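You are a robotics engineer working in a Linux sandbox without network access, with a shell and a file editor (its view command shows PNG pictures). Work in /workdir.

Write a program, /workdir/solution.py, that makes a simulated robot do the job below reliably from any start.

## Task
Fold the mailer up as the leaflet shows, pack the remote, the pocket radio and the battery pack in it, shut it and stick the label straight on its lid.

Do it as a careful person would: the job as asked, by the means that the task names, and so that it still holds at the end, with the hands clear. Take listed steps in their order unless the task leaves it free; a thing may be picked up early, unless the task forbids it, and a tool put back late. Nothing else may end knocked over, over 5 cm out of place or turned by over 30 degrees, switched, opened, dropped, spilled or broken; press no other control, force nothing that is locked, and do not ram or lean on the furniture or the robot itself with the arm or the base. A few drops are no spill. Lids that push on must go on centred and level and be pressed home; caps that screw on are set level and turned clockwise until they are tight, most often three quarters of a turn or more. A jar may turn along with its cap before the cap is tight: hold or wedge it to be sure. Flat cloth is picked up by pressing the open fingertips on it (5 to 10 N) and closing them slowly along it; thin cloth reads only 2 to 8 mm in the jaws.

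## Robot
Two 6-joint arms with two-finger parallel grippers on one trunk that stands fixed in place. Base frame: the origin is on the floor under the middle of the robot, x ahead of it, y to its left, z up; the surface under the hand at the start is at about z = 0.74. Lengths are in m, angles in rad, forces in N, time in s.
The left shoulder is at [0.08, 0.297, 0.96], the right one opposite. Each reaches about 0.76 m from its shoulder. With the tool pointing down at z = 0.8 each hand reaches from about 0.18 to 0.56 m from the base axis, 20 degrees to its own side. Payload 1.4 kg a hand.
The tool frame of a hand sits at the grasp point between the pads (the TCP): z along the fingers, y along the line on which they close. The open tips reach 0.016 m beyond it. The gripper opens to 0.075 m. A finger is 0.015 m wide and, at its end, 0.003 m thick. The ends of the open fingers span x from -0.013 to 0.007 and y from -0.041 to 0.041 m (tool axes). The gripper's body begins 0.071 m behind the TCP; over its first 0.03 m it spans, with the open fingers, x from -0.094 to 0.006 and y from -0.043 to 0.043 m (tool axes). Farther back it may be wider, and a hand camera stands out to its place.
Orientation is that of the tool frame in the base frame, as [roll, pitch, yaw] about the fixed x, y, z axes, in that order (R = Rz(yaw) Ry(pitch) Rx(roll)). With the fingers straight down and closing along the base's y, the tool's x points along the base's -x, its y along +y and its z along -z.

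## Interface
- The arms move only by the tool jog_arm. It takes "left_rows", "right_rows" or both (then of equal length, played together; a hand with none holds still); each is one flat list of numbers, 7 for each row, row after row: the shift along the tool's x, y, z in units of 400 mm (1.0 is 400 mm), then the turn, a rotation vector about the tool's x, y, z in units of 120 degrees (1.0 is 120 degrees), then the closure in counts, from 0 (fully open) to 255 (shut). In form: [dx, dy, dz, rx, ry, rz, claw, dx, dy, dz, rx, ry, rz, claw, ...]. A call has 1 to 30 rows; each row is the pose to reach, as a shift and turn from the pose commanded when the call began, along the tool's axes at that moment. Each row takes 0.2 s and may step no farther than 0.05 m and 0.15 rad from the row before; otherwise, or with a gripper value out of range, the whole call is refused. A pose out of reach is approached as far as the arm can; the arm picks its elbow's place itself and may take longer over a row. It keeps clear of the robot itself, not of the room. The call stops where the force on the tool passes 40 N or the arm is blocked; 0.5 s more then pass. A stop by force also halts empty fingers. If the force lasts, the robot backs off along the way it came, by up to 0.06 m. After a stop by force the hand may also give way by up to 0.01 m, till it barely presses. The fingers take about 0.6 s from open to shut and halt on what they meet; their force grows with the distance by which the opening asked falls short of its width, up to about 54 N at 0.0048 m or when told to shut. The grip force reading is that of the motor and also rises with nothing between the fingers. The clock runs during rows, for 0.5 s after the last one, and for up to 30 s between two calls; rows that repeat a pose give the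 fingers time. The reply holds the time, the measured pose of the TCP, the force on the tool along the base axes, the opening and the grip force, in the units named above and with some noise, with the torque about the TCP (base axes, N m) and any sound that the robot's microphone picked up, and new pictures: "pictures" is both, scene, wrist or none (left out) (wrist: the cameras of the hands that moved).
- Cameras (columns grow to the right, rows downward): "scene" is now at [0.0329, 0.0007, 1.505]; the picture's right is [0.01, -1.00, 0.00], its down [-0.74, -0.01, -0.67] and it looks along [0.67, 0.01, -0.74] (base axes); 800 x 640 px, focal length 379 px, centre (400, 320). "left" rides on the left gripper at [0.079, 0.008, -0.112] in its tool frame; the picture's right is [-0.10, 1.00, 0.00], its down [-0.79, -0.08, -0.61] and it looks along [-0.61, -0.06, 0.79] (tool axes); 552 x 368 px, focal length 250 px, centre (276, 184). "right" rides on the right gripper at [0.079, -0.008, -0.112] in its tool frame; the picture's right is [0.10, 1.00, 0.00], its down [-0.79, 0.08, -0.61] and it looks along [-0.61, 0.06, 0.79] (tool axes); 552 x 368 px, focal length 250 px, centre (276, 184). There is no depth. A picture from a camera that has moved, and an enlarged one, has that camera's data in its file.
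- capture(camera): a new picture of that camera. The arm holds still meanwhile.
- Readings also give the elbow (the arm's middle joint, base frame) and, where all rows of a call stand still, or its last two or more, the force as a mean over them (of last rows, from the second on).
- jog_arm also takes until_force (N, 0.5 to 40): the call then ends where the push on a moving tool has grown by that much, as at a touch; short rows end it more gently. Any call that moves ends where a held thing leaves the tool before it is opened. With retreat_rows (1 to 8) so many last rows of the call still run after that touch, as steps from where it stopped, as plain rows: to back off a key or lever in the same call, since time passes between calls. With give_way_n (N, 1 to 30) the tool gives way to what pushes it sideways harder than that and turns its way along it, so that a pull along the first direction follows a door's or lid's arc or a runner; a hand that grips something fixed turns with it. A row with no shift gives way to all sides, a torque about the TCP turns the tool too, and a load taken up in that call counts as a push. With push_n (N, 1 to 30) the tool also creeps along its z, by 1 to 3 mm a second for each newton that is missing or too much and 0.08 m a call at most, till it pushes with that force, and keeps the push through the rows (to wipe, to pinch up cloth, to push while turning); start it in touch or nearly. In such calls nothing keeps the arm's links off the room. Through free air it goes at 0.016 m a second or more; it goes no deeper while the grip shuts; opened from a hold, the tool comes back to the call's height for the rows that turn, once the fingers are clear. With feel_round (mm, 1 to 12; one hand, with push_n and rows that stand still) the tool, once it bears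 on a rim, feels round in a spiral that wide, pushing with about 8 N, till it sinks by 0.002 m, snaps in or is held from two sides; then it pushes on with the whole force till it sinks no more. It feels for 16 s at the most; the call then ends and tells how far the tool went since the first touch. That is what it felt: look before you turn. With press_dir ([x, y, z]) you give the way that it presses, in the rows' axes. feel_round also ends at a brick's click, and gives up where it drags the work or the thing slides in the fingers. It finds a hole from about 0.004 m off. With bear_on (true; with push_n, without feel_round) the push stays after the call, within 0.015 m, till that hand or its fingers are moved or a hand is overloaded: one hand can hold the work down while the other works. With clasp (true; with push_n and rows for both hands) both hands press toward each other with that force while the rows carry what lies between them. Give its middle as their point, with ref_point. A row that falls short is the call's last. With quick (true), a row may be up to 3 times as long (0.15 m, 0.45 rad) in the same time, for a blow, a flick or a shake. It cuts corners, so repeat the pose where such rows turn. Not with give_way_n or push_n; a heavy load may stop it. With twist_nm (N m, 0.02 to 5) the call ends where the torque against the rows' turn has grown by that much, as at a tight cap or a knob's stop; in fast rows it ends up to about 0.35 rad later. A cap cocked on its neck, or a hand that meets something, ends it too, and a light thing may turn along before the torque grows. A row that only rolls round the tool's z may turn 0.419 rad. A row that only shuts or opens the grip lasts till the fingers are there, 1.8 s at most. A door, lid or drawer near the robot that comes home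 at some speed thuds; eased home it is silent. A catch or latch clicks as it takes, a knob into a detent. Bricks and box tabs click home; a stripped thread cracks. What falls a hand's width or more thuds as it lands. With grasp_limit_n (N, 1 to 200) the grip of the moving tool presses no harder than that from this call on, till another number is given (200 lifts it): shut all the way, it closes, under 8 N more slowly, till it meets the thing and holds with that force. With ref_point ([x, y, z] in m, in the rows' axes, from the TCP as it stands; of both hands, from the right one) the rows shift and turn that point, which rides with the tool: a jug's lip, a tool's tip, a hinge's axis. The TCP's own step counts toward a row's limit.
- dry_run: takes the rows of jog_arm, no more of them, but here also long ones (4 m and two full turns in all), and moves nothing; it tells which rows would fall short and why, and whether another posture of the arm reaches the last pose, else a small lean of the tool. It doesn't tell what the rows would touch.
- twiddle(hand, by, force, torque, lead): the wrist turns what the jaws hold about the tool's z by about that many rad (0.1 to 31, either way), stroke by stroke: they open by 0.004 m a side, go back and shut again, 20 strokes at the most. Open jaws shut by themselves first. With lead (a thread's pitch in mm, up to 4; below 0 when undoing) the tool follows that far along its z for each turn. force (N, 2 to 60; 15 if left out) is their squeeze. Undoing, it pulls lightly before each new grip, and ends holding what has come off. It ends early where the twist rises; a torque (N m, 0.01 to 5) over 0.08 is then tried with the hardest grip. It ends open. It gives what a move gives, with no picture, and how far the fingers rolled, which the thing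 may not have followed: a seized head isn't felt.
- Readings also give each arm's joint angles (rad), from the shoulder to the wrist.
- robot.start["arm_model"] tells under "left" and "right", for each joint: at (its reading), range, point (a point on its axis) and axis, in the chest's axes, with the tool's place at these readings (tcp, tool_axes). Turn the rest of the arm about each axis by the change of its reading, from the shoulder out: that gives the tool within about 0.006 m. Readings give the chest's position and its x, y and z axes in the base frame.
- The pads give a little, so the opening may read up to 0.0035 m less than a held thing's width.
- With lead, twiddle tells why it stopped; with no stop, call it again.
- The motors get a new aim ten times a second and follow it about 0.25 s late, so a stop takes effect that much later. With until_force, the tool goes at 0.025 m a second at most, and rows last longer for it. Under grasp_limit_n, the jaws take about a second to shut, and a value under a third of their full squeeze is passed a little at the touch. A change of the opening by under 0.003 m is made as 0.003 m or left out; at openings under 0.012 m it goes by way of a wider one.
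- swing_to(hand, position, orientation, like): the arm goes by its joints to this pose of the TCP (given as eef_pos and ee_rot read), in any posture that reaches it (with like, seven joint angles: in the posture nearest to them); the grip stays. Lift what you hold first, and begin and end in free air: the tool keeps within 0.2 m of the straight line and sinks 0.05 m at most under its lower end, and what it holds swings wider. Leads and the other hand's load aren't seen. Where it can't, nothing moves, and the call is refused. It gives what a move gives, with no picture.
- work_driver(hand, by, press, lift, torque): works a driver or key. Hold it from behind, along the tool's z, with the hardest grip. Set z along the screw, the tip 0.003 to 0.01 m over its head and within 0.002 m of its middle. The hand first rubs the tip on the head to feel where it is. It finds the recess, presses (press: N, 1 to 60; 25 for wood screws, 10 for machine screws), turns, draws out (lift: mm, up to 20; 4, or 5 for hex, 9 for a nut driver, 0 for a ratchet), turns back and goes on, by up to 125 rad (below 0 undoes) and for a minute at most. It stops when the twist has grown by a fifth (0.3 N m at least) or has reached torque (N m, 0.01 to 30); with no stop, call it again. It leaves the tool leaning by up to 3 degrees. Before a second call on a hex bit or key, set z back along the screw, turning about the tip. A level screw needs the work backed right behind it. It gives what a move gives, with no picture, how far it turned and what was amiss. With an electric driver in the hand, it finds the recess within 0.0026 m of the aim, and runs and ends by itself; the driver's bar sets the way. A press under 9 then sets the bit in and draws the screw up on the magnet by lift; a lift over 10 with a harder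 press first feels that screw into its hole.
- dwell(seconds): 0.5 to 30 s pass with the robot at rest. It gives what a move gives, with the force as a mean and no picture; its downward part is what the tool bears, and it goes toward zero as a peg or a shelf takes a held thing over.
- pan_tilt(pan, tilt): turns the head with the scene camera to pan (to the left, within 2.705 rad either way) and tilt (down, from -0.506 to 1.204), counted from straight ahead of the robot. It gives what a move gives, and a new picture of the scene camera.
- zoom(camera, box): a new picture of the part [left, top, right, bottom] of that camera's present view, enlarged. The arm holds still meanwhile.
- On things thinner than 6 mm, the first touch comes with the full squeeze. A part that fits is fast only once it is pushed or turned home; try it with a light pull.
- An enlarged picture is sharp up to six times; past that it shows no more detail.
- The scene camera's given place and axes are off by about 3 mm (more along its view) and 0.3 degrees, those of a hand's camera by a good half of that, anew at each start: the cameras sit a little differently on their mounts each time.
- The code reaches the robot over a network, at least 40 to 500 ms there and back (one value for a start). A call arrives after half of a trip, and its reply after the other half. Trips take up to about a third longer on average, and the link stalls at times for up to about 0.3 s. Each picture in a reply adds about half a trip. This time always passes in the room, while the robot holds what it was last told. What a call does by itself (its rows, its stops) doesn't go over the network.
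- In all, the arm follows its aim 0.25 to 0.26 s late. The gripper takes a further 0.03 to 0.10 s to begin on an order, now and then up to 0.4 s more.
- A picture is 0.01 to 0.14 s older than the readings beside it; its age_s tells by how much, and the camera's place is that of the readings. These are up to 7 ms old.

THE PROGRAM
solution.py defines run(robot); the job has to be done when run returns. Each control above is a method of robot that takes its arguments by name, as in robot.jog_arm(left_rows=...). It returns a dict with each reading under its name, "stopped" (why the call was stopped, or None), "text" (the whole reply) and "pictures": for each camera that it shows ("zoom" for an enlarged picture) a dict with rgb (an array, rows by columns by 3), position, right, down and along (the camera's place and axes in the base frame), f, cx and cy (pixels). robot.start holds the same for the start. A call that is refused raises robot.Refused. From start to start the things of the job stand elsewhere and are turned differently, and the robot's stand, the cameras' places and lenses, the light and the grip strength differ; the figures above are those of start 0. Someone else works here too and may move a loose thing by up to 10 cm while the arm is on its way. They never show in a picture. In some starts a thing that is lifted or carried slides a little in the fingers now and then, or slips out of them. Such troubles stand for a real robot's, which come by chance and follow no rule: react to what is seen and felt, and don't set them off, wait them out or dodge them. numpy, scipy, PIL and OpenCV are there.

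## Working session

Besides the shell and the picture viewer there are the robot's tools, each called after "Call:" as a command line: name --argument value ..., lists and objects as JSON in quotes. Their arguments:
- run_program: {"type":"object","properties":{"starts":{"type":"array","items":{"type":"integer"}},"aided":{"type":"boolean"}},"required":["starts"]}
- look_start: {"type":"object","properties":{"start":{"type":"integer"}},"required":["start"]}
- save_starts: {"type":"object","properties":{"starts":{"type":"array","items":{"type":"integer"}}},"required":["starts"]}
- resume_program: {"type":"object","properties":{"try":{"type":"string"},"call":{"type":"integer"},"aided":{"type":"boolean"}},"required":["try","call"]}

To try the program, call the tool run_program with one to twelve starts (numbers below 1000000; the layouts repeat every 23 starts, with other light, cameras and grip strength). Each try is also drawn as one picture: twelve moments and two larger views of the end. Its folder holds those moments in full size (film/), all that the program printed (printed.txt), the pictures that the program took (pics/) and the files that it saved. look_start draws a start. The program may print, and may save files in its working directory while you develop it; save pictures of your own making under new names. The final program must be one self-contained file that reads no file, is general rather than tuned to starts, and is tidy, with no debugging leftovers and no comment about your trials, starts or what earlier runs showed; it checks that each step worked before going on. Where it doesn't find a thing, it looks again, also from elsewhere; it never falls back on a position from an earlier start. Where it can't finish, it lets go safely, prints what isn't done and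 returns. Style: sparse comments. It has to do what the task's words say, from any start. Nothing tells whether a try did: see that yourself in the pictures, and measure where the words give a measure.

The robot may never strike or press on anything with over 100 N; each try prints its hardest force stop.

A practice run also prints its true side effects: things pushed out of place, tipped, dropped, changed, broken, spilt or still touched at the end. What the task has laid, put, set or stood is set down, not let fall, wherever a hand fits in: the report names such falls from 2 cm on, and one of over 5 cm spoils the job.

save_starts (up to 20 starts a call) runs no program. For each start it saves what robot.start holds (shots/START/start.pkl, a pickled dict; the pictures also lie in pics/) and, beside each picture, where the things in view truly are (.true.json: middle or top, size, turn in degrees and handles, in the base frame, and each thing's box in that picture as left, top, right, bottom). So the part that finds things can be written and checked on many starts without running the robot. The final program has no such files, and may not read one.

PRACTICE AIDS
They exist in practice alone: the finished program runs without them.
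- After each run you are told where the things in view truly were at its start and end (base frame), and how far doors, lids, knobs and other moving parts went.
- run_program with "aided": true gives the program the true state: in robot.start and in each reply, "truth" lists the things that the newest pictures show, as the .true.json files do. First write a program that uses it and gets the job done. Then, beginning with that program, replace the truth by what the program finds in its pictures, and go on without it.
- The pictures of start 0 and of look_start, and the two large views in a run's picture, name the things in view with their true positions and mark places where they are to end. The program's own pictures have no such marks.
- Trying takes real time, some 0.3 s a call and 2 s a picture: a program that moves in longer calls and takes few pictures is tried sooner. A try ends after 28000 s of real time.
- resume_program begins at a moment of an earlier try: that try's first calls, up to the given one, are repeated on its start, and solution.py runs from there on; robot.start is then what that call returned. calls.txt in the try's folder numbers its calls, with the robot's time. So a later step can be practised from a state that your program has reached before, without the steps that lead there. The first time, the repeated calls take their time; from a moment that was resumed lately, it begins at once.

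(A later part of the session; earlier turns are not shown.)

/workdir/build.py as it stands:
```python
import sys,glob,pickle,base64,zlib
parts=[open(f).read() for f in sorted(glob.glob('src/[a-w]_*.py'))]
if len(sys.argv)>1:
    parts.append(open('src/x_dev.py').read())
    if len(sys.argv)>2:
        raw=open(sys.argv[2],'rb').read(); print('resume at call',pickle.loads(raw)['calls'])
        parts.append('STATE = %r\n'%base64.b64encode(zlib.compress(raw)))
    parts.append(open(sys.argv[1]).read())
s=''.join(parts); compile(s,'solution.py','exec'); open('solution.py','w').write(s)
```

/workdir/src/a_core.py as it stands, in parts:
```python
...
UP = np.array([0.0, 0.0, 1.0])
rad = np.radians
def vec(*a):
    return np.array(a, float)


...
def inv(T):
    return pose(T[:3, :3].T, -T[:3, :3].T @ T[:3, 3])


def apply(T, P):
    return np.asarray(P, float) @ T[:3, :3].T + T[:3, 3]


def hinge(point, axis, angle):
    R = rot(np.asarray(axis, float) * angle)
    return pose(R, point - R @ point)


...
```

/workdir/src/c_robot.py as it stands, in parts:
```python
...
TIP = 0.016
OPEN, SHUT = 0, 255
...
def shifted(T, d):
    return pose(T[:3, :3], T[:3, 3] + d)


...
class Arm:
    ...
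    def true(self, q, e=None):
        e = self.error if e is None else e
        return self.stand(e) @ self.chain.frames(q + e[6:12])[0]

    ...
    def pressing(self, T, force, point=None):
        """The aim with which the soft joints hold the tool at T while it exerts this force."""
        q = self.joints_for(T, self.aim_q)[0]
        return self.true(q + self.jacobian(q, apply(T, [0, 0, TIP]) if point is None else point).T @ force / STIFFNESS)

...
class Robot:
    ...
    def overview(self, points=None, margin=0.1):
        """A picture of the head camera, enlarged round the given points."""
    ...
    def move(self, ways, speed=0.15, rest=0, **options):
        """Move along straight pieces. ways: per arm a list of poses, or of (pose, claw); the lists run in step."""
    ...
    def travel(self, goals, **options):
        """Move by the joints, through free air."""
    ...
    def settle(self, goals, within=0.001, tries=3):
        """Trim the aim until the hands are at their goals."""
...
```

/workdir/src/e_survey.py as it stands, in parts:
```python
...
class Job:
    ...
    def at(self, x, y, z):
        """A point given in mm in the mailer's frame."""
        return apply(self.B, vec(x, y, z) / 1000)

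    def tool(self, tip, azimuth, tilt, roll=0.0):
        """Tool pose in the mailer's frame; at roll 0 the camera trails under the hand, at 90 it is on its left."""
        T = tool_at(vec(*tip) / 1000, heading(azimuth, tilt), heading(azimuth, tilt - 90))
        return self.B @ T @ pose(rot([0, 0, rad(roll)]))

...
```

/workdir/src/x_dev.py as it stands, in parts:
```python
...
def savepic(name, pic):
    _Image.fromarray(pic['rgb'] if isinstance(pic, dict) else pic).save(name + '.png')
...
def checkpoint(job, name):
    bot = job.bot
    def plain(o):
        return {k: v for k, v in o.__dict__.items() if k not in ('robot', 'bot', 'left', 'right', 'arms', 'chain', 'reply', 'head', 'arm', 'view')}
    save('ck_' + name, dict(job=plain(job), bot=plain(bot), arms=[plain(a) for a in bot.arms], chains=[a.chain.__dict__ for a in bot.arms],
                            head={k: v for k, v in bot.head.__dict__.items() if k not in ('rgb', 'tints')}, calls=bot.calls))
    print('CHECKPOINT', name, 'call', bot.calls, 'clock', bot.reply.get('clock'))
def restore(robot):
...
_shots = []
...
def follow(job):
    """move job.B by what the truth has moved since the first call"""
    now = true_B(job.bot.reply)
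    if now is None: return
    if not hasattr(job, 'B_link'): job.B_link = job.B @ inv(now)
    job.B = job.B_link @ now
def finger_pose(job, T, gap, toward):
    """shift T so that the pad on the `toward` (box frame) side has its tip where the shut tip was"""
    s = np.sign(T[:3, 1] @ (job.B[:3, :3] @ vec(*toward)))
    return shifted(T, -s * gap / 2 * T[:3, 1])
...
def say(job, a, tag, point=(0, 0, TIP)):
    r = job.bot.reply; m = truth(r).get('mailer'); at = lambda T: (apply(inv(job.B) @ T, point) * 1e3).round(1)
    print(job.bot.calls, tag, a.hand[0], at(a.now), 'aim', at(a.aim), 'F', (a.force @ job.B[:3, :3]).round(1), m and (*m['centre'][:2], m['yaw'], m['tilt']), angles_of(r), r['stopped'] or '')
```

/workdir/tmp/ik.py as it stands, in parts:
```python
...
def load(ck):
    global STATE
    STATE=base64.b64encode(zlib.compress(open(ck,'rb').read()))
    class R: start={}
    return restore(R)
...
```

```bash
cd /workdir; cat tmp/e12.py; cat tmp/fake.py; cat tmp/ik.py; ls tmp runs; cat runs/014_start5/printed.txt | cut -c1-220
```

```text
def run(robot):
    job=restore(robot)
    bot,L,R=job.bot,job.left,job.right
    W=lambda *f: job.B[:3,:3]@vec(*f)
    H=job.tool((60,0,5),180,35,0)
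    bot.swing(R,shifted(H,0.045*UP)); follow(job)
    bot.move({R:[(shifted(H,0.007*UP),SHUT)]})
    bot.move({R:R.pressing(H,W(0,0,-20))},speed=0.05); say(job,R,'hold'); follow(job)
    tilt=18
    def g(x,z,N=0,V=0):
        T=job.tool((x,0,z),0,tilt,-90); P=finger_pose(job,T,0.075,(-1,0,-1))
        return L.pressing(P,W(N,0,V),apply(T,[0,0,TIP]))
    pt=apply(inv(g(0,0)),job.at(0,0,0))
    bot.swing(L,g(-245,50)); bot.move({L:(g(-245,9),OPEN)}); bot.settle({L:g(-245,9)})
    bot.move({L:g(-245,0,0,-2)},speed=0.03); say(job,L,'down',pt)
    bot.move({L:[g(-237,0,1.5,-1.5),g(-237,0,4,-1)]},speed=0.05); say(job,L,'push',pt)
    bot.move({L:g(-237,12,4,1)},speed=0.04); say(job,L,'lift',pt)
    bot.move({L:[g(-237,5,3),g(-237,4,1),g(-246,4)]},speed=0.03); say(job,L,'lower',pt)
    tilt=45; bot.move({L:g(-248,10)}); pt=apply(inv(g(0,0)),job.at(0,0,0)); bot.settle({L:g(-245,9)})
    bot.move({L:g(-245,1.5,0,-2)},speed=0.03); say(job,L,'down',pt)
    bot.move({L:[g(-237,1.5,1,-1),g(-230,2,2,0)]},speed=0.03); say(job,L,'scoop',pt)
    bot.move({L:g(-220,8,1.5)},speed=0.03); say(job,L,'scoop',pt)
    arc=lambda a,r=112: g(-103-r*np.cos(rad(a)),r*np.sin(rad(a)))
    a0=5
    if angles_of(bot.reply).get('lo_wall',9)>1.5:
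      for top in (15,30,45,60,90,120):
        bot.move({L:[arc(a) for a in np.linspace(a0,top,5)[1:]]},speed=0.1); say(job,L,f'top {top}',pt)
        a0=max(5,top-55)
        bot.move({L:[arc(a) for a in np.linspace(top,a0,5)[1:]]},speed=0.1); say(job,L,f'back {a0}',pt)
      bot.call('dwell',seconds=15); say(job,L,'later',pt)
    wsnap(job,L,'side')
    bot.move({L:[g(-240,100),g(-240,170)]})
    def f(y,z,N=0,V=0):
        T=job.tool((-65,y,z),90,12,90); P=finger_pose(job,T,0.075,(0,-1,-1))
        return L.pressing(P,W(0,N,V),apply(T,[0,0,TIP]))
    pt=apply(inv(f(0,0)),job.at(-65,0,0))
    bot.travel({L:f(-136,170)}); bot.move({L:(f(-136,8),OPEN)}); bot.settle({L:f(-136,8)})
    bot.move({L:f(-136,-1)},speed=0.03); say(job,L,'down',pt)
    bot.move({L:[f(-128,-1,0.5,-1),f(-128,-1,2,-1)]},speed=0.03); say(job,L,'touch',pt)
    bot.move({L:f(-128,-1,8,0),R:R.pressing(H,W(0,-4,-20))},speed=0.05); say(job,L,'push',pt)
    bot.move({L:f(-128,6,8,2)},speed=0.05); say(job,L,'lift',pt)
    bot.move({L:f(-126,15,8,3)},speed=0.05); say(job,L,'lift',pt)
    bot.move({L:f(-119,30,8,2)},speed=0.05); say(job,L,'lift',pt)
    bot.move({L:f(-140,30),R:R.pressing(H,W(0,0,-20))},speed=0.05); say(job,L,'off',pt)
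"""kinematic dry run of solution.py:  python3 tmp/fake.py"""
import sys,os,pickle,numpy as np
src=open('/workdir/solution.py').read()
os.makedirs('/tmp/fake',exist_ok=True); os.chdir('/tmp/fake')
G={}; exec(src,G); globals().update({k:v for k,v in G.items() if not k.startswith('__')})
class Refused(Exception): pass
class Fake:
    Refused=Refused
    def __init__(s):
        s.start={}; j=restore(s); s.job=j
        s.order={a.hand:a.order.copy() for a in j.bot.arms}; s.q={a.hand:a.q.copy() for a in j.bot.arms}; s.claw={a.hand:a.claw for a in j.bot.arms}
        s.arms={a.hand:a for a in j.bot.arms}; s.t=0; s.n=j.bot.calls; s.log=[]; s.start=s.reply(0)
    def reply(s,dt,pics=()):
        s.t+=dt+0.3; r=dict(clock=s.t,stopped=None,text='',pictures={})
        for h in HANDS:
            T=s.arms[h].chain.frames(s.q[h])[0]
            r[h+'_eef_pos']=T[:3,3].tolist(); r[h+'_ee_rot']=Rotation.from_matrix(T[:3,:3]).as_euler('xyz').tolist()
            r[h+'_joint angles']=np.insert(s.q[h],2,0).tolist(); r[h+'_finger_gap']=round(0.075*(1-s.claw[h]/255),4); r[h+'_wrist_force']=[0,0,0]; r[h+'_gripper_force']=0
        for k in ('scene','zoom','left','right'):
            r['pictures'][k]=dict(rgb=np.zeros((640,800,3),np.uint8),f=379,cx=400,cy=320,position=[0.03,0,1.5],right=[0,-1,0],down=[-.74,0,-.67],along=[.67,0,-.74])
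        return r
    def check(s):
        out=[]
        for h in HANDS:
            a=s.arms[h]; T=a.true(s.q[h]); z=min(apply(T,x)[:,2].min() for x in hand_hulls(0.075*(1-s.claw[h]/255))[1:2]+hand_hulls(0.075*(1-s.claw[h]/255))[3:])
            r=a.chain.range; out+=[(z-TABLE)*1e3,np.minimum(s.q[h]-r[:,0],r[:,1]-s.q[h]).min()]
        A,B=(s.arms[h].balls(s.q[h],0.075*(1-s.claw[h]/255)) for h in HANDS); out+=[1e3*gap_between(A,B),1e3*min(gap_to_body(A),gap_to_body(B))]
        s.log.append((s.n,dict(s.q),dict(s.claw)))
        return out
    def jog_arm(s,**k):
        s.n+=1; rows={h:np.reshape(k[h+'_rows'],(-1,7)) for h in HANDS if h+'_rows' in k}; n=len(next(iter(rows.values()))); assert n<=30
        O=dict(s.order); C=[]
        for i in range(n):
            for h,r in rows.items():
                T=O[h]@pose(rot(r[i,3:6]*rad(120)),r[i,:3]*0.4); d,a=apart(T,s.order[h])
                if d>0.05 or a>0.15: print('   FAKE refused step',h,i,d,a)
                s.order[h]=T; s.q[h],m=s.arms[h].chain.solve(T,s.q[h]); s.claw[h]=r[i,6]
                if m>0.002: print('   FAKE miss',h,i,m)
            C.append(s.check())
        c=np.min(C,0); bad=min(c[0],c[2])<-35 or min(c[1],c[3])<0.02 or c[4:].min()<8
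        if bad or '-v' in sys.argv: print('   call',s.n,'rows',n,'zbody L %.0f R %.0f  jmargin L %.2f R %.2f'%(c[0],c[2],c[1],c[3]),'clear',c[4:].round(0),'<<<<<<' if bad else '')
        return s.reply(0.2*n+0.5)
    def swing_to(s,hand,position,orientation,like):
        s.n+=1; s.order[hand]=pose(Rotation.from_euler('xyz',orientation).as_matrix(),position); q0=s.q[hand]; q1=np.array(like)[Chain.JOINTS]; C=[]
        for t in np.linspace(0,1,12): s.q[hand]=q0+(q1-q0)*t; C.append(s.check())
        print('   call',s.n,'swing',np.min(C,0).round(2)); return s.reply(2)
    def __getattr__(s,name):
        if name.startswith('_'): raise AttributeError
        def f(**k): s.n+=1; return s.reply(k.get('seconds',0))
        return f
f=Fake()
try: G['run'](f)
finally: print('sim time',f.t); pickle.dump(f.log,open('log.pkl','wb'))
import glob,pickle,zlib,base64
for f in sorted(glob.glob('src/[a-x]_*.py')): exec(open(f).read())
def load(ck):
    global STATE
    STATE=base64.b64encode(zlib.compress(open(ck,'rb').read()))
    class R: start={}
    return restore(R)
def chk(job,arm,T,tag=''):
    q,m=arm.joints_for(T,arm.chain.at); r=arm.chain.range
    print(tag,arm.hand,q.round(2),'miss %.3f'%m,'margin %.2f'%np.minimum(q-r[:,0],r[:,1]-q).min(),'cam',(apply(inv(job.B)@T,[.085,0,-.12])*1e3).round(0))
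runs:
002_start0
003_start0
004_start0
005_start5
005_start7
006_start5
007_start5
008_start5
009_start5
010_start5
011_start5
012_start5
013_start5
014_start5

tmp:
all.png
bounds.pkl
cal1.pkl
cal1.py
cal2.py
cal3.py
cal4.py
e1.py
e10.py
e11.py
e12.py
e2.py
e3.py
e4.py
e5.py
e6.py
e7.py
e8.py
e9.py
fake.py
fitc.py
fitc2.py
fitc3.py
g.py
ik.py
k.py
piv.py
reach.py
rect.png
rect.py
sum.py
t1.py
t2.py
t3.py
t4.py
t5.py
t6.py
t7.py
t8.py
t9.py
v.png
v2.png
24 hold r [64.7 -8.2  3.8] aim [ 92.1 -48.1 -36.3] F [ 0.1 -0.5 23.2] (0.365, -0.052, -82.0, 0) {} 
29 down l [-247.3   -2.8    0.3] aim [-247.    -0.9   -2.8] F [-0.9 -1.1  5.3] (0.365, -0.052, -82.0, 0) {} 
30 push l [-236.9   -1.5    0.8] aim [-218.8    2.7    3.7] F [-4.   0.9  0.2] (0.365, -0.052, -82.0, 0) {} 
31 lift l [-236.    -1.6   13.7] aim [-216.9    3.2   18.7] F [-5.3 -1.5 -1.2] (0.365, -0.052, -82.0, 0) {'li_wall': 2.1, 'lw_top': 2.4, 'lo_wall': 3.3} 
32 lower l [-248.1   -1.6    3.2] aim [-246.   -0.    4.] F [ 1.6  1.4 -2. ] (0.365, -0.052, -82.0, 0) {'li_wall': 1.2, 'lw_top': 1.1, 'lo_wall': 0.4} 
37 down l [-246.8   -3.3    1.8] aim [-248.6   -0.5   -3. ] F [-1.6 -2.   4.2] (0.365, -0.052, -82.0, 0) {'li_wall': 1.2, 'lw_top': 1.1, 'lo_wall': 0.4} 
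38 scoop l [-231.    -1.3    2.8] aim [-223.8   -0.3    5.7] F [-2.9 -1.5  0.7] (0.365, -0.052, -82.0, 0) {'li_wall': 1.3, 'lw_top': 1.4, 'lo_wall': 2.6} 
39 scoop l [-226.5   -1.9    4.4] aim [-215.3   -0.1   10.8] F [-4.   0.8 -2.3] (0.365, -0.052, -82.0, 0) {'li_wall': 2.4, 'lw_top': 2.7, 'lo_wall': 3.9} 
40 top 15 l [-220.3   -1.3   23.2] aim [-211.2   -0.    29. ] F [-1.4 -0.1 -1.6] (0.365, -0.052, -82.0, 0) {'li_wall': 5.7, 'lw_top': 6.3, 'lo_wall': 9.6} 
41 back 5 l [-224.4   -1.7    3.9] aim [-214.6   -0.     9.8] F [-0.6  2.8  0.8] (0.365, -0.052, -82.0, 0) {'li_wall': 4.2, 'lw_top': 4.3, 'lo_wall': 3.2} 
42 top 30 l [-207.7   -1.6   50.2] aim [-200.   -0.   56.] F [-2.2 -1.8 -2. ] (0.365, -0.052, -82.0, 0) {'li_wall': 9.9, 'lw_top': 10.8, 'lo_wall': 18.2} 
43 back 5 l [-223.5   -2.9    4.1] aim [-214.6   -0.     9.7] F [-2.  -1.   2.4] (0.365, -0.052, -82.0, 0) {'li_wall': 2.7, 'lw_top': 2.7, 'lo_wall': 5.1} 
44 top 45 l [-188.7   -2.6   75.3] aim [-182.2    0.    79.2] F [-2.2 -1.3 -1.8] (0.365, -0.052, -82.0, 0) {'li_wall': 8.1, 'lw_top': 9.5, 'lo_wall': 34.1} 
45 back 5 l [-215.7   -1.8    8.4] aim [-214.6    0.     9.8] F [ 1.1 -3.4  3. ] (0.365, -0.052, -82.0, 0) {'li_wall': 1.3, 'lw_top': 1.3, 'lo_wall': 12.8} 
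46 top 60 l [-162.2   -0.3   94.6] aim [-159.    0.   97.] F [-1.1  2.  -2.9] (0.365, -0.052, -82.0, 0) {'li_wall': 5.4, 'lw_top': 6.2, 'lo_wall': 53.7} 
47 back 5 l [-214.9   -2.1    8. ] aim [-214.6    0.     9.8] F [-0.   1.2  0.9] (0.365, -0.052, -82.0, 0) {'li_wall': 1.3, 'lw_top': 1.3, 'lo_wall': 22.7} 
48 top 90 l [-105.5   -0.1  110.1] aim [-103.    0.  112.] F [-2.1 -1.6  0.3] (0.365, -0.052, -82.0, 0) {'li_wall': 4.0, 'lw_top': 5.0, 'lo_wall': 85.7} 
49 back 35 l [-196.     0.2   62.5] aim [-194.7    0.    64.2] F [ 0.6 -1.2  2.4] (0.365, -0.052, -82.0, 0) {'li_wall': 1.4, 'lw_top': 1.3, 'lo_wall': 39.2} 
50 top 120 l [-50.5  -1.4  94.4] aim [-47.   0.  97.] F [-5.  -4.   2.1] (0.365, -0.052, -82.0, 0) {'li_wall': 2.8, 'lw_top': 3.6, 'lo_wall': 117.4} 
51 back 65 l [-150.6   -0.2  100.3] aim [-150.3    0.   101.5] F [1.  1.4 0. ] (0.365, -0.052, -82.0, 0) {'li_wall': 1.8, 'lw_top': 1.8, 'lo_wall': 64.2} 
52 later l [-150.8   -0.6  100.3] aim [-150.3    0.   101.5] F [ 1.1  0.9 -1.2] (0.365, -0.052, -82.0, 0) {'li_wall': 1.7, 'lw_top': 1.8, 'lo_wall': 64.0} 
SNAP 0 side
   TRUE ([0.365, -0.052, 0.741], -82.0, 0) {'left inner wall': 1.7, 'left wall top': 1.8, 'left outer wall': 64.0}
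  ! 55 jog_arm ['left hand out of reach, approached as far as the arm can: row 17 (row 17: the arm would meet the other arm; short by 0.003 m and 0.035 rad)']
60 down l [ -66.6 -136.2   -1.6] aim [ -65. -136.   -1.] F [-0.2 -0.3  0.9] (0.365, -0.052, -82.0, 0) {'lo_wall': 56.4, 'lw_top': 1.4} 
61 touch l [ -64.6 -126.8   -2.4] aim [ -65.  -117.9   -1.2] F [-0.8 -3.8  0.3] (0.365, -0.052, -82.0, 0) {'lo_wall': 56.4, 'lw_top': 1.4} 
62 push l [ -63.6 -125.3   -2.2] aim [-62.4 -85.8   7.4] F [ 0.8 -8.2 -2.6] (0.365, -0.052, -82.0, 0) {'lo_wall': 56.4, 'lw_top': 1.4} 
63 lift l [ -67.8 -119.8    6.3] aim [-61.1 -85.   18.2] F [ 3.7 -5.1 -3.3] (0.368, -0.051, -84.0, 0) {'f_wall': 6.9, 'lo_wall': 54.6, 'lw_top': 1.2} 
64 lift l [ -73.7 -111.4   15.7] aim [-60.7 -82.5  29.2] F [ 3.4 -2.  -4.4] (0.373, -0.049, -86.0, 0) {'f_wall': 15.0, 'lo_wall': 53.7, 'lw_top': 1.2} 
65 lift l [ -74.9 -104.6   29.5] aim [-61.9 -75.9  42.5] F [-0.7 -5.5 -6.1] (0.374, -0.049, -87.0, 0) {'f_wall': 27.9, 'lo_wall': 53.7, 'lw_top': 1.2} 
66 off l [ -66.8 -140.6   29.8] aim [ -65. -140.   30.] F [-5.3 -1.9  0.6] (0.374, -0.049, -87.0, 0) {'f_wall': 7.9, 'lo_wall': 53.7, 'lw_top': 1.2} 
```

View /workdir/start0/pics/000_scene.png

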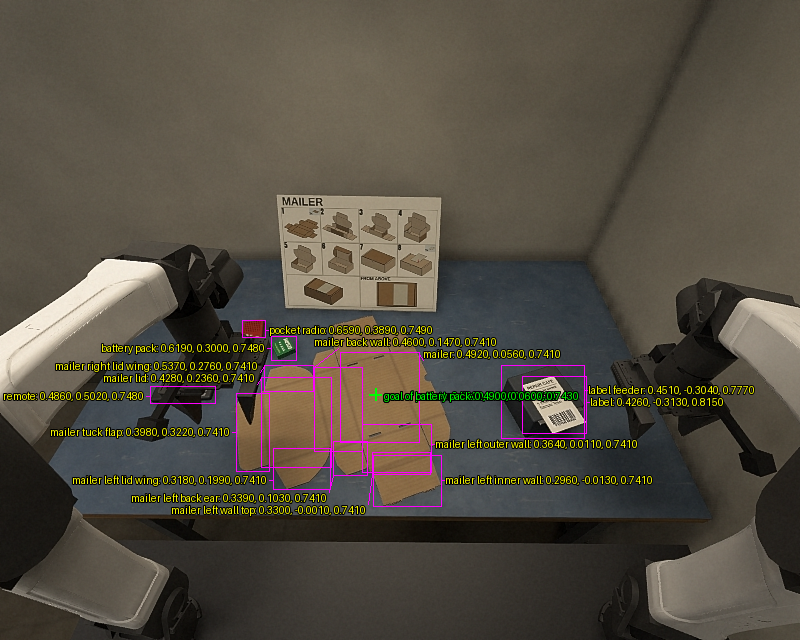

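```bash
cd /workdir; ls runs/002_start0 runs/002_start0/pics runs/003_start0/pics runs/004_start0/pics | head -80; ls pics; nproc; free -g; python3 -c "import mujoco" ; pip list 2>/dev/null
```

```text
runs/002_start0:
calls.txt
film
film.png
pics
printed.txt
solution.py
z0.png
z1.png
z2.png
z3.png
z4.png
z5.png
z6.png

runs/002_start0/pics:
000_left.json
000_left.png
000_right.json
000_right.png
000_scene.json
000_scene.png
001_zoom.json
001_zoom.png
002_zoom.json
002_zoom.png
003_zoom.json
003_zoom.png
004_zoom.json
004_zoom.png
005_zoom.json
005_zoom.png
006_zoom.json
006_zoom.png
007_zoom.json
007_zoom.png

runs/003_start0/pics:
000_left.json
000_left.png
000_right.json
000_right.png
000_scene.json
000_scene.png
001_left.json
001_left.png
002_left.json
002_left.png
004_left.json
004_left.png
005_left.json
005_left.png
006_left.json
006_left.png
008_left.json
008_left.png
009_left.json
009_left.png
010_left.json
010_left.png
012_left.json
012_left.png
013_left.json
013_left.png
015_left.json
015_left.png
016_left.json
016_left.png
017_left.json
017_left.png
019_left.json
019_left.png
021_right.json
021_right.png
023_right.json
023_right.png
024_right.json
024_right.png
026_right.json
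026_right.png
2
               total        used        free      shared  buff/cache   available
Mem:               3           0           3           0           0           3
Swap:              0           0           0
```

View /workdir/runs/002_start0/z0.png

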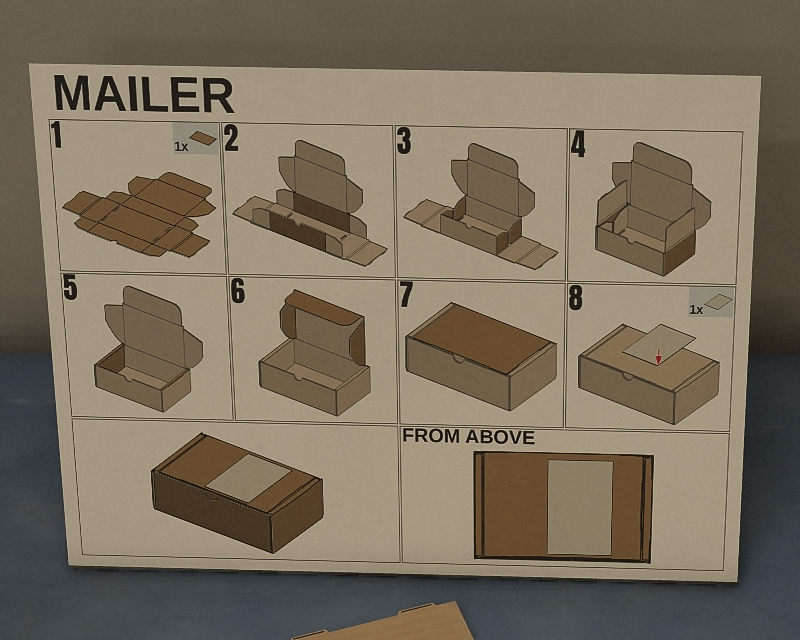

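View /workdir/runs/002_start0/z1.png

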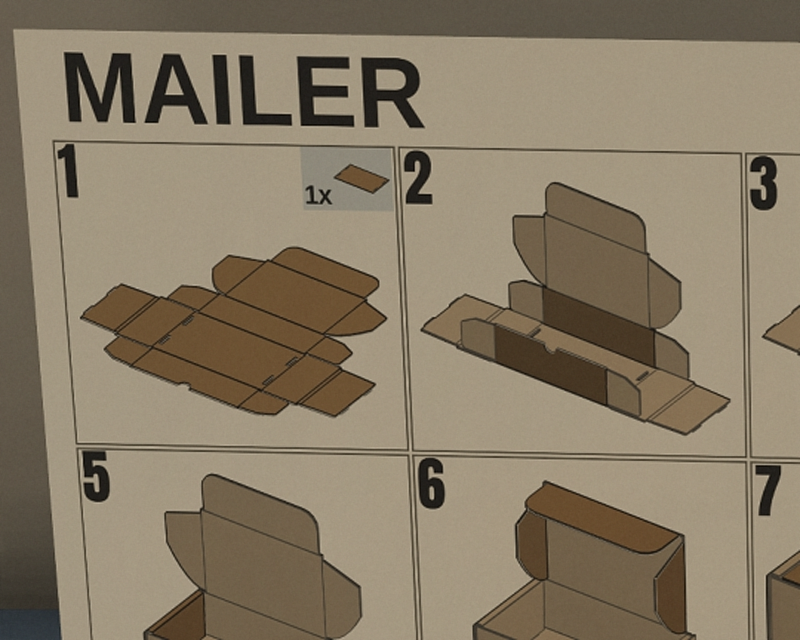

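```bash
cd /workdir; cat tmp/t6.py; python3 - <<'E'
import json,glob
d=json.load(open(glob.glob('shots/5/*scene*.true.json')[0] if glob.glob('shots/5/*scene*.true.json') else glob.glob('shots/5/**/*scene*.true.json',recursive=True)[0]))
for t in (d if isinstance(d,list) else d.get('things',d)): print(t)
E
```

```text
exec(open('tmp/ik.py').read())
import json
for run in ('003_start0','004_start0'):
    log=pickle.load(open(f'runs/{run}/log.pkl','rb')); print(type(log),len(log))
    x=log[3] if isinstance(log,list) else log
    print(type(x), x.keys() if isinstance(x,dict) else [type(a) for a in x])
ims=[]
for s in range(12):
    st=pickle.load(open(f'shots/{s}/start.pkl','rb')); v=View(st['pictures']['scene'])
    im,place=top_view(v,v.rgb,TABLE,0.003)
    im=im[::-1,::-1].copy()
    for x in (0.175,0.2,0.25): cv2.line(im,(0,im.shape[0]-1-int(x/0.003)),(im.shape[1],im.shape[0]-1-int(x/0.003)),(255,255,0) if x>0.18 else (255,0,0),1)
    cv2.putText(im,str(s),(5,25),0,0.8,(255,255,255),2)
    ims.append(np.clip(im[:275,50:480]*1.6,0,255).astype(np.uint8))
_Image.fromarray(np.vstack([np.hstack(ims[i:i+3]) for i in range(0,12,3)])).save('tmp/v.png')
{'name': 'mailer', 'centre': [0.365, -0.052, 0.741], 'size': [0.206, 0.128, 0.003], 'yaw': -82.0, 'tilt': 0, 'foot_top_z': [0.74, 0.743], 'box': [395, 324, 483, 374]}
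{'name': 'remote', 'centre': [0.586, 0.256, 0.748], 'size': [0.135, 0.04, 0.016], 'yaw': 99.0, 'tilt': 0, 'foot_top_z': [0.74, 0.755], 'box': [309, 260, 357, 275]}
{'name': 'mailer inside', 'top': [0.369, -0.051, 0.743], 'size': [0.162, 0.101], 'yaw': -82.0}
{'name': 'pocket radio', 'centre': [0.322, 0.414, 0.749], 'size': [0.092, 0.054, 0.018], 'yaw': 83.0, 'tilt': 0, 'foot_top_z': [0.74, 0.758], 'box': [227, 332, 272, 360]}
{'name': 'battery pack', 'centre': [0.488, 0.218, 0.748], 'size': [0.048, 0.046, 0.016], 'yaw': -44.0, 'tilt': 0, 'foot_top_z': [0.74, 0.756], 'box': [328, 285, 352, 308]}
{'name': 'label', 'centre': [0.594, -0.294, 0.815], 'size': [0.076, 0.114, 0.0], 'yaw': -107.0, 'tilt': 0, 'foot_top_z': [0.814, 0.816], 'box': [518, 251, 552, 286]}
{'name': 'mailer front wall', 'centre': [0.27, -0.065, 0.741], 'moves': 'turns', 'axis': [-0.14, 0.99, 0.0], 'pivot': [0.302, -0.061, 0.741], 'now': 0.0, 'shut_open': [90.0, 0.0], 'box': [398, 371, 486, 401]}
{'name': 'mailer right front ear', 'centre': [0.289, -0.192, 0.741], 'handles': [[0.296, -0.215, 0.741]], 'moves': 'turns', 'axis': [-0.99, -0.14, 0.0], 'pivot': [0.283, -0.164, 0.741], 'now': -0.0, 'shut_open': [90.0, 0.0], 'box': [482, 371, 510, 397]}
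{'name': 'mailer right outer wall', 'centre': [0.384, -0.186, 0.741], 'moves': 'turns', 'axis': [-0.99, -0.14, 0.0], 'pivot': [0.38, -0.154, 0.741], 'now': 0.0, 'shut_open': [90.0, 0.0], 'box': [475, 323, 510, 371]}
{'name': 'mailer back wall', 'centre': [0.461, -0.038, 0.741], 'moves': 'turns', 'axis': [0.14, -0.99, 0.0], 'pivot': [0.428, -0.043, 0.741], 'now': -0.0, 'shut_open': [90.0, 0.0], 'box': [396, 303, 473, 327]}
{'name': 'mailer right wall top', 'centre': [0.389, -0.222, 0.741], 'moves': 'turns', 'axis': [-0.99, -0.14, 0.0], 'pivot': [0.389, -0.218, 0.741], 'now': 0.0, 'shut_open': [90.0, 0.0], 'box': [500, 324, 512, 369]}
{'name': 'mailer left front ear', 'centre': [0.253, 0.062, 0.741], 'handles': [[0.253, 0.086, 0.741]], 'moves': 'turns', 'axis': [0.99, 0.14, 0.0], 'pivot': [0.255, 0.034, 0.741], 'now': -0.0, 'shut_open': [90.0, 0.0], 'box': [373, 375, 399, 400]}
{'name': 'mailer left outer wall', 'centre': [0.346, 0.083, 0.741], 'moves': 'turns', 'axis': [0.99, 0.14, 0.0], 'pivot': [0.35, 0.051, 0.741], 'now': 0.0, 'shut_open': [90.0, 0.0], 'box': [369, 326, 397, 376]}
{'name': 'mailer right back ear', 'centre': [0.477, -0.166, 0.741], 'handles': [[0.477, -0.189, 0.741]], 'moves': 'turns', 'axis': [-0.99, -0.14, 0.0], 'pivot': [0.475, -0.137, 0.741], 'now': 0.0, 'shut_open': [90.0, 0.0], 'box': [470, 304, 483, 323]}
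{'name': 'mailer right inner wall', 'centre': [0.394, -0.257, 0.741], 'handles': [[0.398, -0.281, 0.741]], 'moves': 'turns', 'axis': [-0.99, -0.14, 0.0], 'pivot': [0.39, -0.225, 0.741], 'now': 0.0, 'shut_open': [90.0, 0.0], 'box': [502, 324, 537, 369]}
{'name': 'mailer left wall top', 'centre': [0.341, 0.119, 0.741], 'moves': 'turns', 'axis': [0.99, 0.14, 0.0], 'pivot': [0.341, 0.115, 0.741], 'now': 0.0, 'shut_open': [90.0, 0.0], 'box': [367, 329, 370, 374]}
```

View /workdir/tmp/all.png

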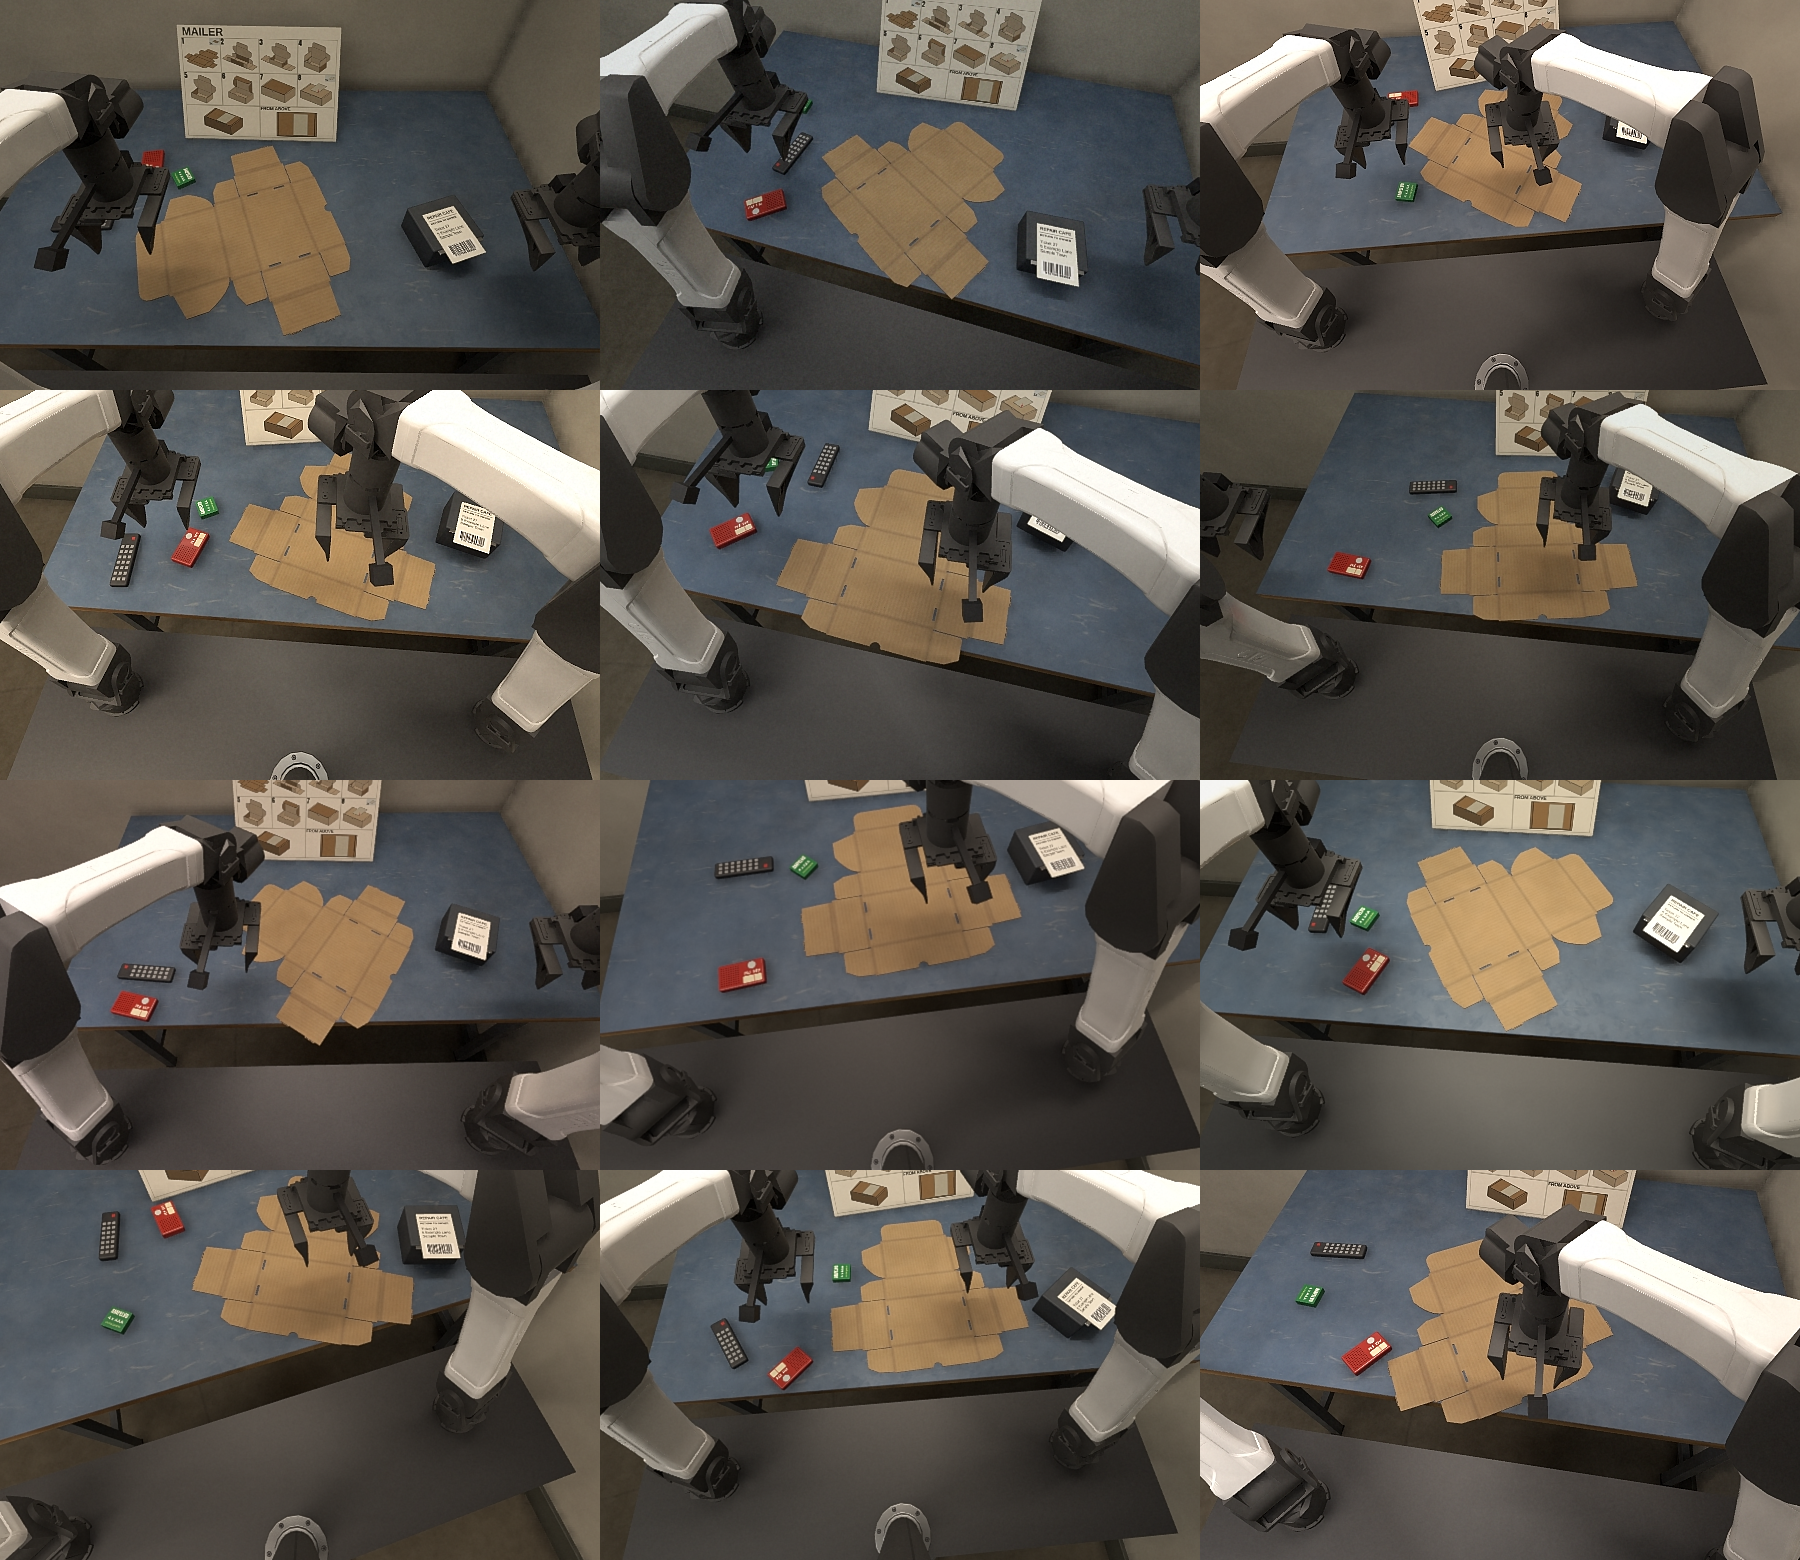

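```bash
cd /workdir
cat > tmp/e13.py <<'E'
def run(robot):
    job=restore(robot)
    bot,L,R=job.bot,job.left,job.right
    W=lambda *f: job.B[:3,:3]@vec(*f)
    def hold(arm,H,f=20,claw=SHUT,lift=0.05):
        bot.travel({arm:(shifted(H,lift*UP),claw)})
        bot.move({arm:shifted(H,0.007*UP)})
        bot.move({arm:arm.pressing(H,W(0,0,-f))},speed=0.05); say(job,arm,'hold'); follow(job)
    def let_go(arm,lift=0.05):
        bot.move({arm:[arm.now,shifted(arm.now,lift*UP)]})
    def look(name,p=(0,150,60),s=0.12):
        c=vec(*p)/1000
        v=bot.overview(apply(job.B,[c+s*vec(a,b,0) for a in(-1,1) for b in(-1,1)]),0.0)
        im=v.rgb.copy(); cv2.putText(im,f'{len(_shots)} {name}',(8,28),0,0.9,(255,255,0),2); _shots.append(cv2.resize(im,(500,400),interpolation=cv2.INTER_AREA))
        S=_shots+[0*_shots[0]]*(-len(_shots)%3); savepic('sheet',np.vstack([np.hstack(S[i:i+3]) for i in range(0,len(S),3)]))
    follow(job)
    hold(R,job.tool((30,200,5),140,40,0),15,lift=0.06)
    def g(x,z,tilt,N=0,V=0,lean=8):
        T=job.tool((x,205,z),0,tilt,-90); tip=apply(T,[0,0,TIP]); T=hinge(tip,job.B[:3,0],rad(lean))@T
        return L.pressing(finger_pose(job,T,0.075,(-1,0,-1)),W(N,0,V),tip)
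    pt=apply(inv(g(0,0,18)),job.at(0,205,0))
    bot.travel({L:(g(-155,60,18),OPEN)}); bot.move({L:g(-155,9,18)}); bot.settle({L:g(-155,9,18)})
    look('wing',(-50,200,0))
    bot.move({L:g(-155,0,18,0,-2)},speed=0.03); say(job,L,'down',pt)
    bot.move({L:[g(-147,0,18,1.5,-1.5),g(-147,0,18,4,-1)]},speed=0.05); say(job,L,'push',pt)
    bot.move({L:g(-146,12,18,4,1)},speed=0.04); say(job,L,'lift',pt)
    bot.move({L:g(-141,24,22,4,1)},speed=0.04); say(job,L,'lift',pt)
    bot.move({L:[g(-128,33,28,2,1),g(-112,38,30,1,1)]},speed=0.05); say(job,L,'lift',pt)
    bot.move({L:[g(-150,20,30),g(-170,30,30),g(-175,70,30)]}); say(job,L,'off',pt)
    let_go(R); hold(R,job.tool((60,-15,5),180,35,0),25,OPEN)
    def p(x,a,r=141,tilt=50,out=0):
        return job.tool((x,64+r*np.cos(rad(a))+out*np.sin(rad(a)),r*np.sin(rad(a))-out*np.cos(rad(a))),8,tilt,-90)
    bot.move({L:(p(-165,15),SHUT)}); bot.move({L:p(-150,2.5)}); bot.settle({L:p(-150,2.5)}); say(job,L,'ready')
    for x in (-125,-100,-80):
        bot.move({L:p(x,2.5)},speed=0.05); say(job,L,'under')
    for a in (15,35,60):
        bot.move({L:p(-70,a,out=8)},speed=0.1); say(job,L,f'arc {a}')
    look('60')
    bot.move({L:[p(-70,a,out=8) for a in (75,90,105)]},speed=0.1); say(job,L,f'arc 105')
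    bot.move({L:[p(-70,a,out=8) for a in (90,75,60,45,30)]},speed=0.15); say(job,L,f'back'); follow(job)
    let_go(R); hold(R,job.tool((200,0,5),170,30,0),15,OPEN)
    bot.move({L:[p(-70,a,out=8) for a in (45,60,75,90,105,120)]},speed=0.15); say(job,L,f'arc 120')
    bot.move({L:[p(-70,135,125,out=6),p(-70,150,100,out=4)]},speed=0.1); say(job,L,f'arc 150')
    bot.move({L:[p(-70,160,75,out=4),p(-70,168,55,out=4)]},speed=0.05); say(job,L,f'arc 168')
    bot.move({L:L.pressing(p(-70,176,55,out=4),W(0,0,-8))},speed=0.05); say(job,L,f'pressed')
    look('flat',(0,0,0),0.2)
    bot.move({L:[p(-70,160,75,out=4),p(-70,150,100,out=4),p(-70,135,125,out=6)]+[p(-70,a,out=8) for a in (120,105,90,75,60,50)]},speed=0.15); say(job,L,f'back')
    bot.move({L:p(-200,50)}); say(job,L,'out'); follow(job)
    let_go(R)
    checkpoint(job,'back')
    look('up',(0,50,60),0.2); say(job,L,'out')
E
python3 build.py tmp/e13.py runs/006_start5/ck_ready.pkl && python3 tmp/fake.py 2>&1 | cut -c1-150 | grep -v "^[0-9]"
```

```text
resume at call 21
   call 24 rows 12 zbody L 269 R -54  jmargin L 0.10 R 0.98 clear [479. 107.] <<<<<<
   call 25 rows 18 zbody L 84 R -54  jmargin L 0.12 R 0.98 clear [105. 109.] <<<<<<
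   call 26 rows 2 zbody L 31 R -54  jmargin L 0.47 R 0.98 clear [ 99. 163.] <<<<<<
   call 27 rows 1 zbody L 36 R -54  jmargin L 0.52 R 0.98 clear [102. 162.] <<<<<<
   call 28 rows 1 zbody L 36 R -54  jmargin L 0.53 R 0.98 clear [101. 164.] <<<<<<
   call 29 rows 1 zbody L 35 R -54  jmargin L 0.53 R 0.98 clear [101. 163.] <<<<<<
   call 31 rows 4 zbody L 14 R -54  jmargin L 0.54 R 0.98 clear [100. 159.] <<<<<<
   call 32 rows 4 zbody L 18 R -54  jmargin L 0.55 R 0.98 clear [ 71. 155.] <<<<<<
   call 33 rows 3 zbody L 38 R -54  jmargin L 0.53 R 0.98 clear [ 70. 158.] <<<<<<
   call 34 rows 2 zbody L 54 R -54  jmargin L 0.56 R 0.98 clear [ 73. 165.] <<<<<<
   call 35 rows 4 zbody L 62 R -54  jmargin L 0.61 R 0.98 clear [ 72. 171.] <<<<<<
   call 36 rows 5 zbody L 43 R -54  jmargin L 0.58 R 0.98 clear [ 88. 180.] <<<<<<
   call 37 rows 3 zbody L 96 R -58  jmargin L 0.58 R 0.97 clear [127. 191.] <<<<<<
CHECKPOINT back call 66 clock 76.0
sim time 76.3
```

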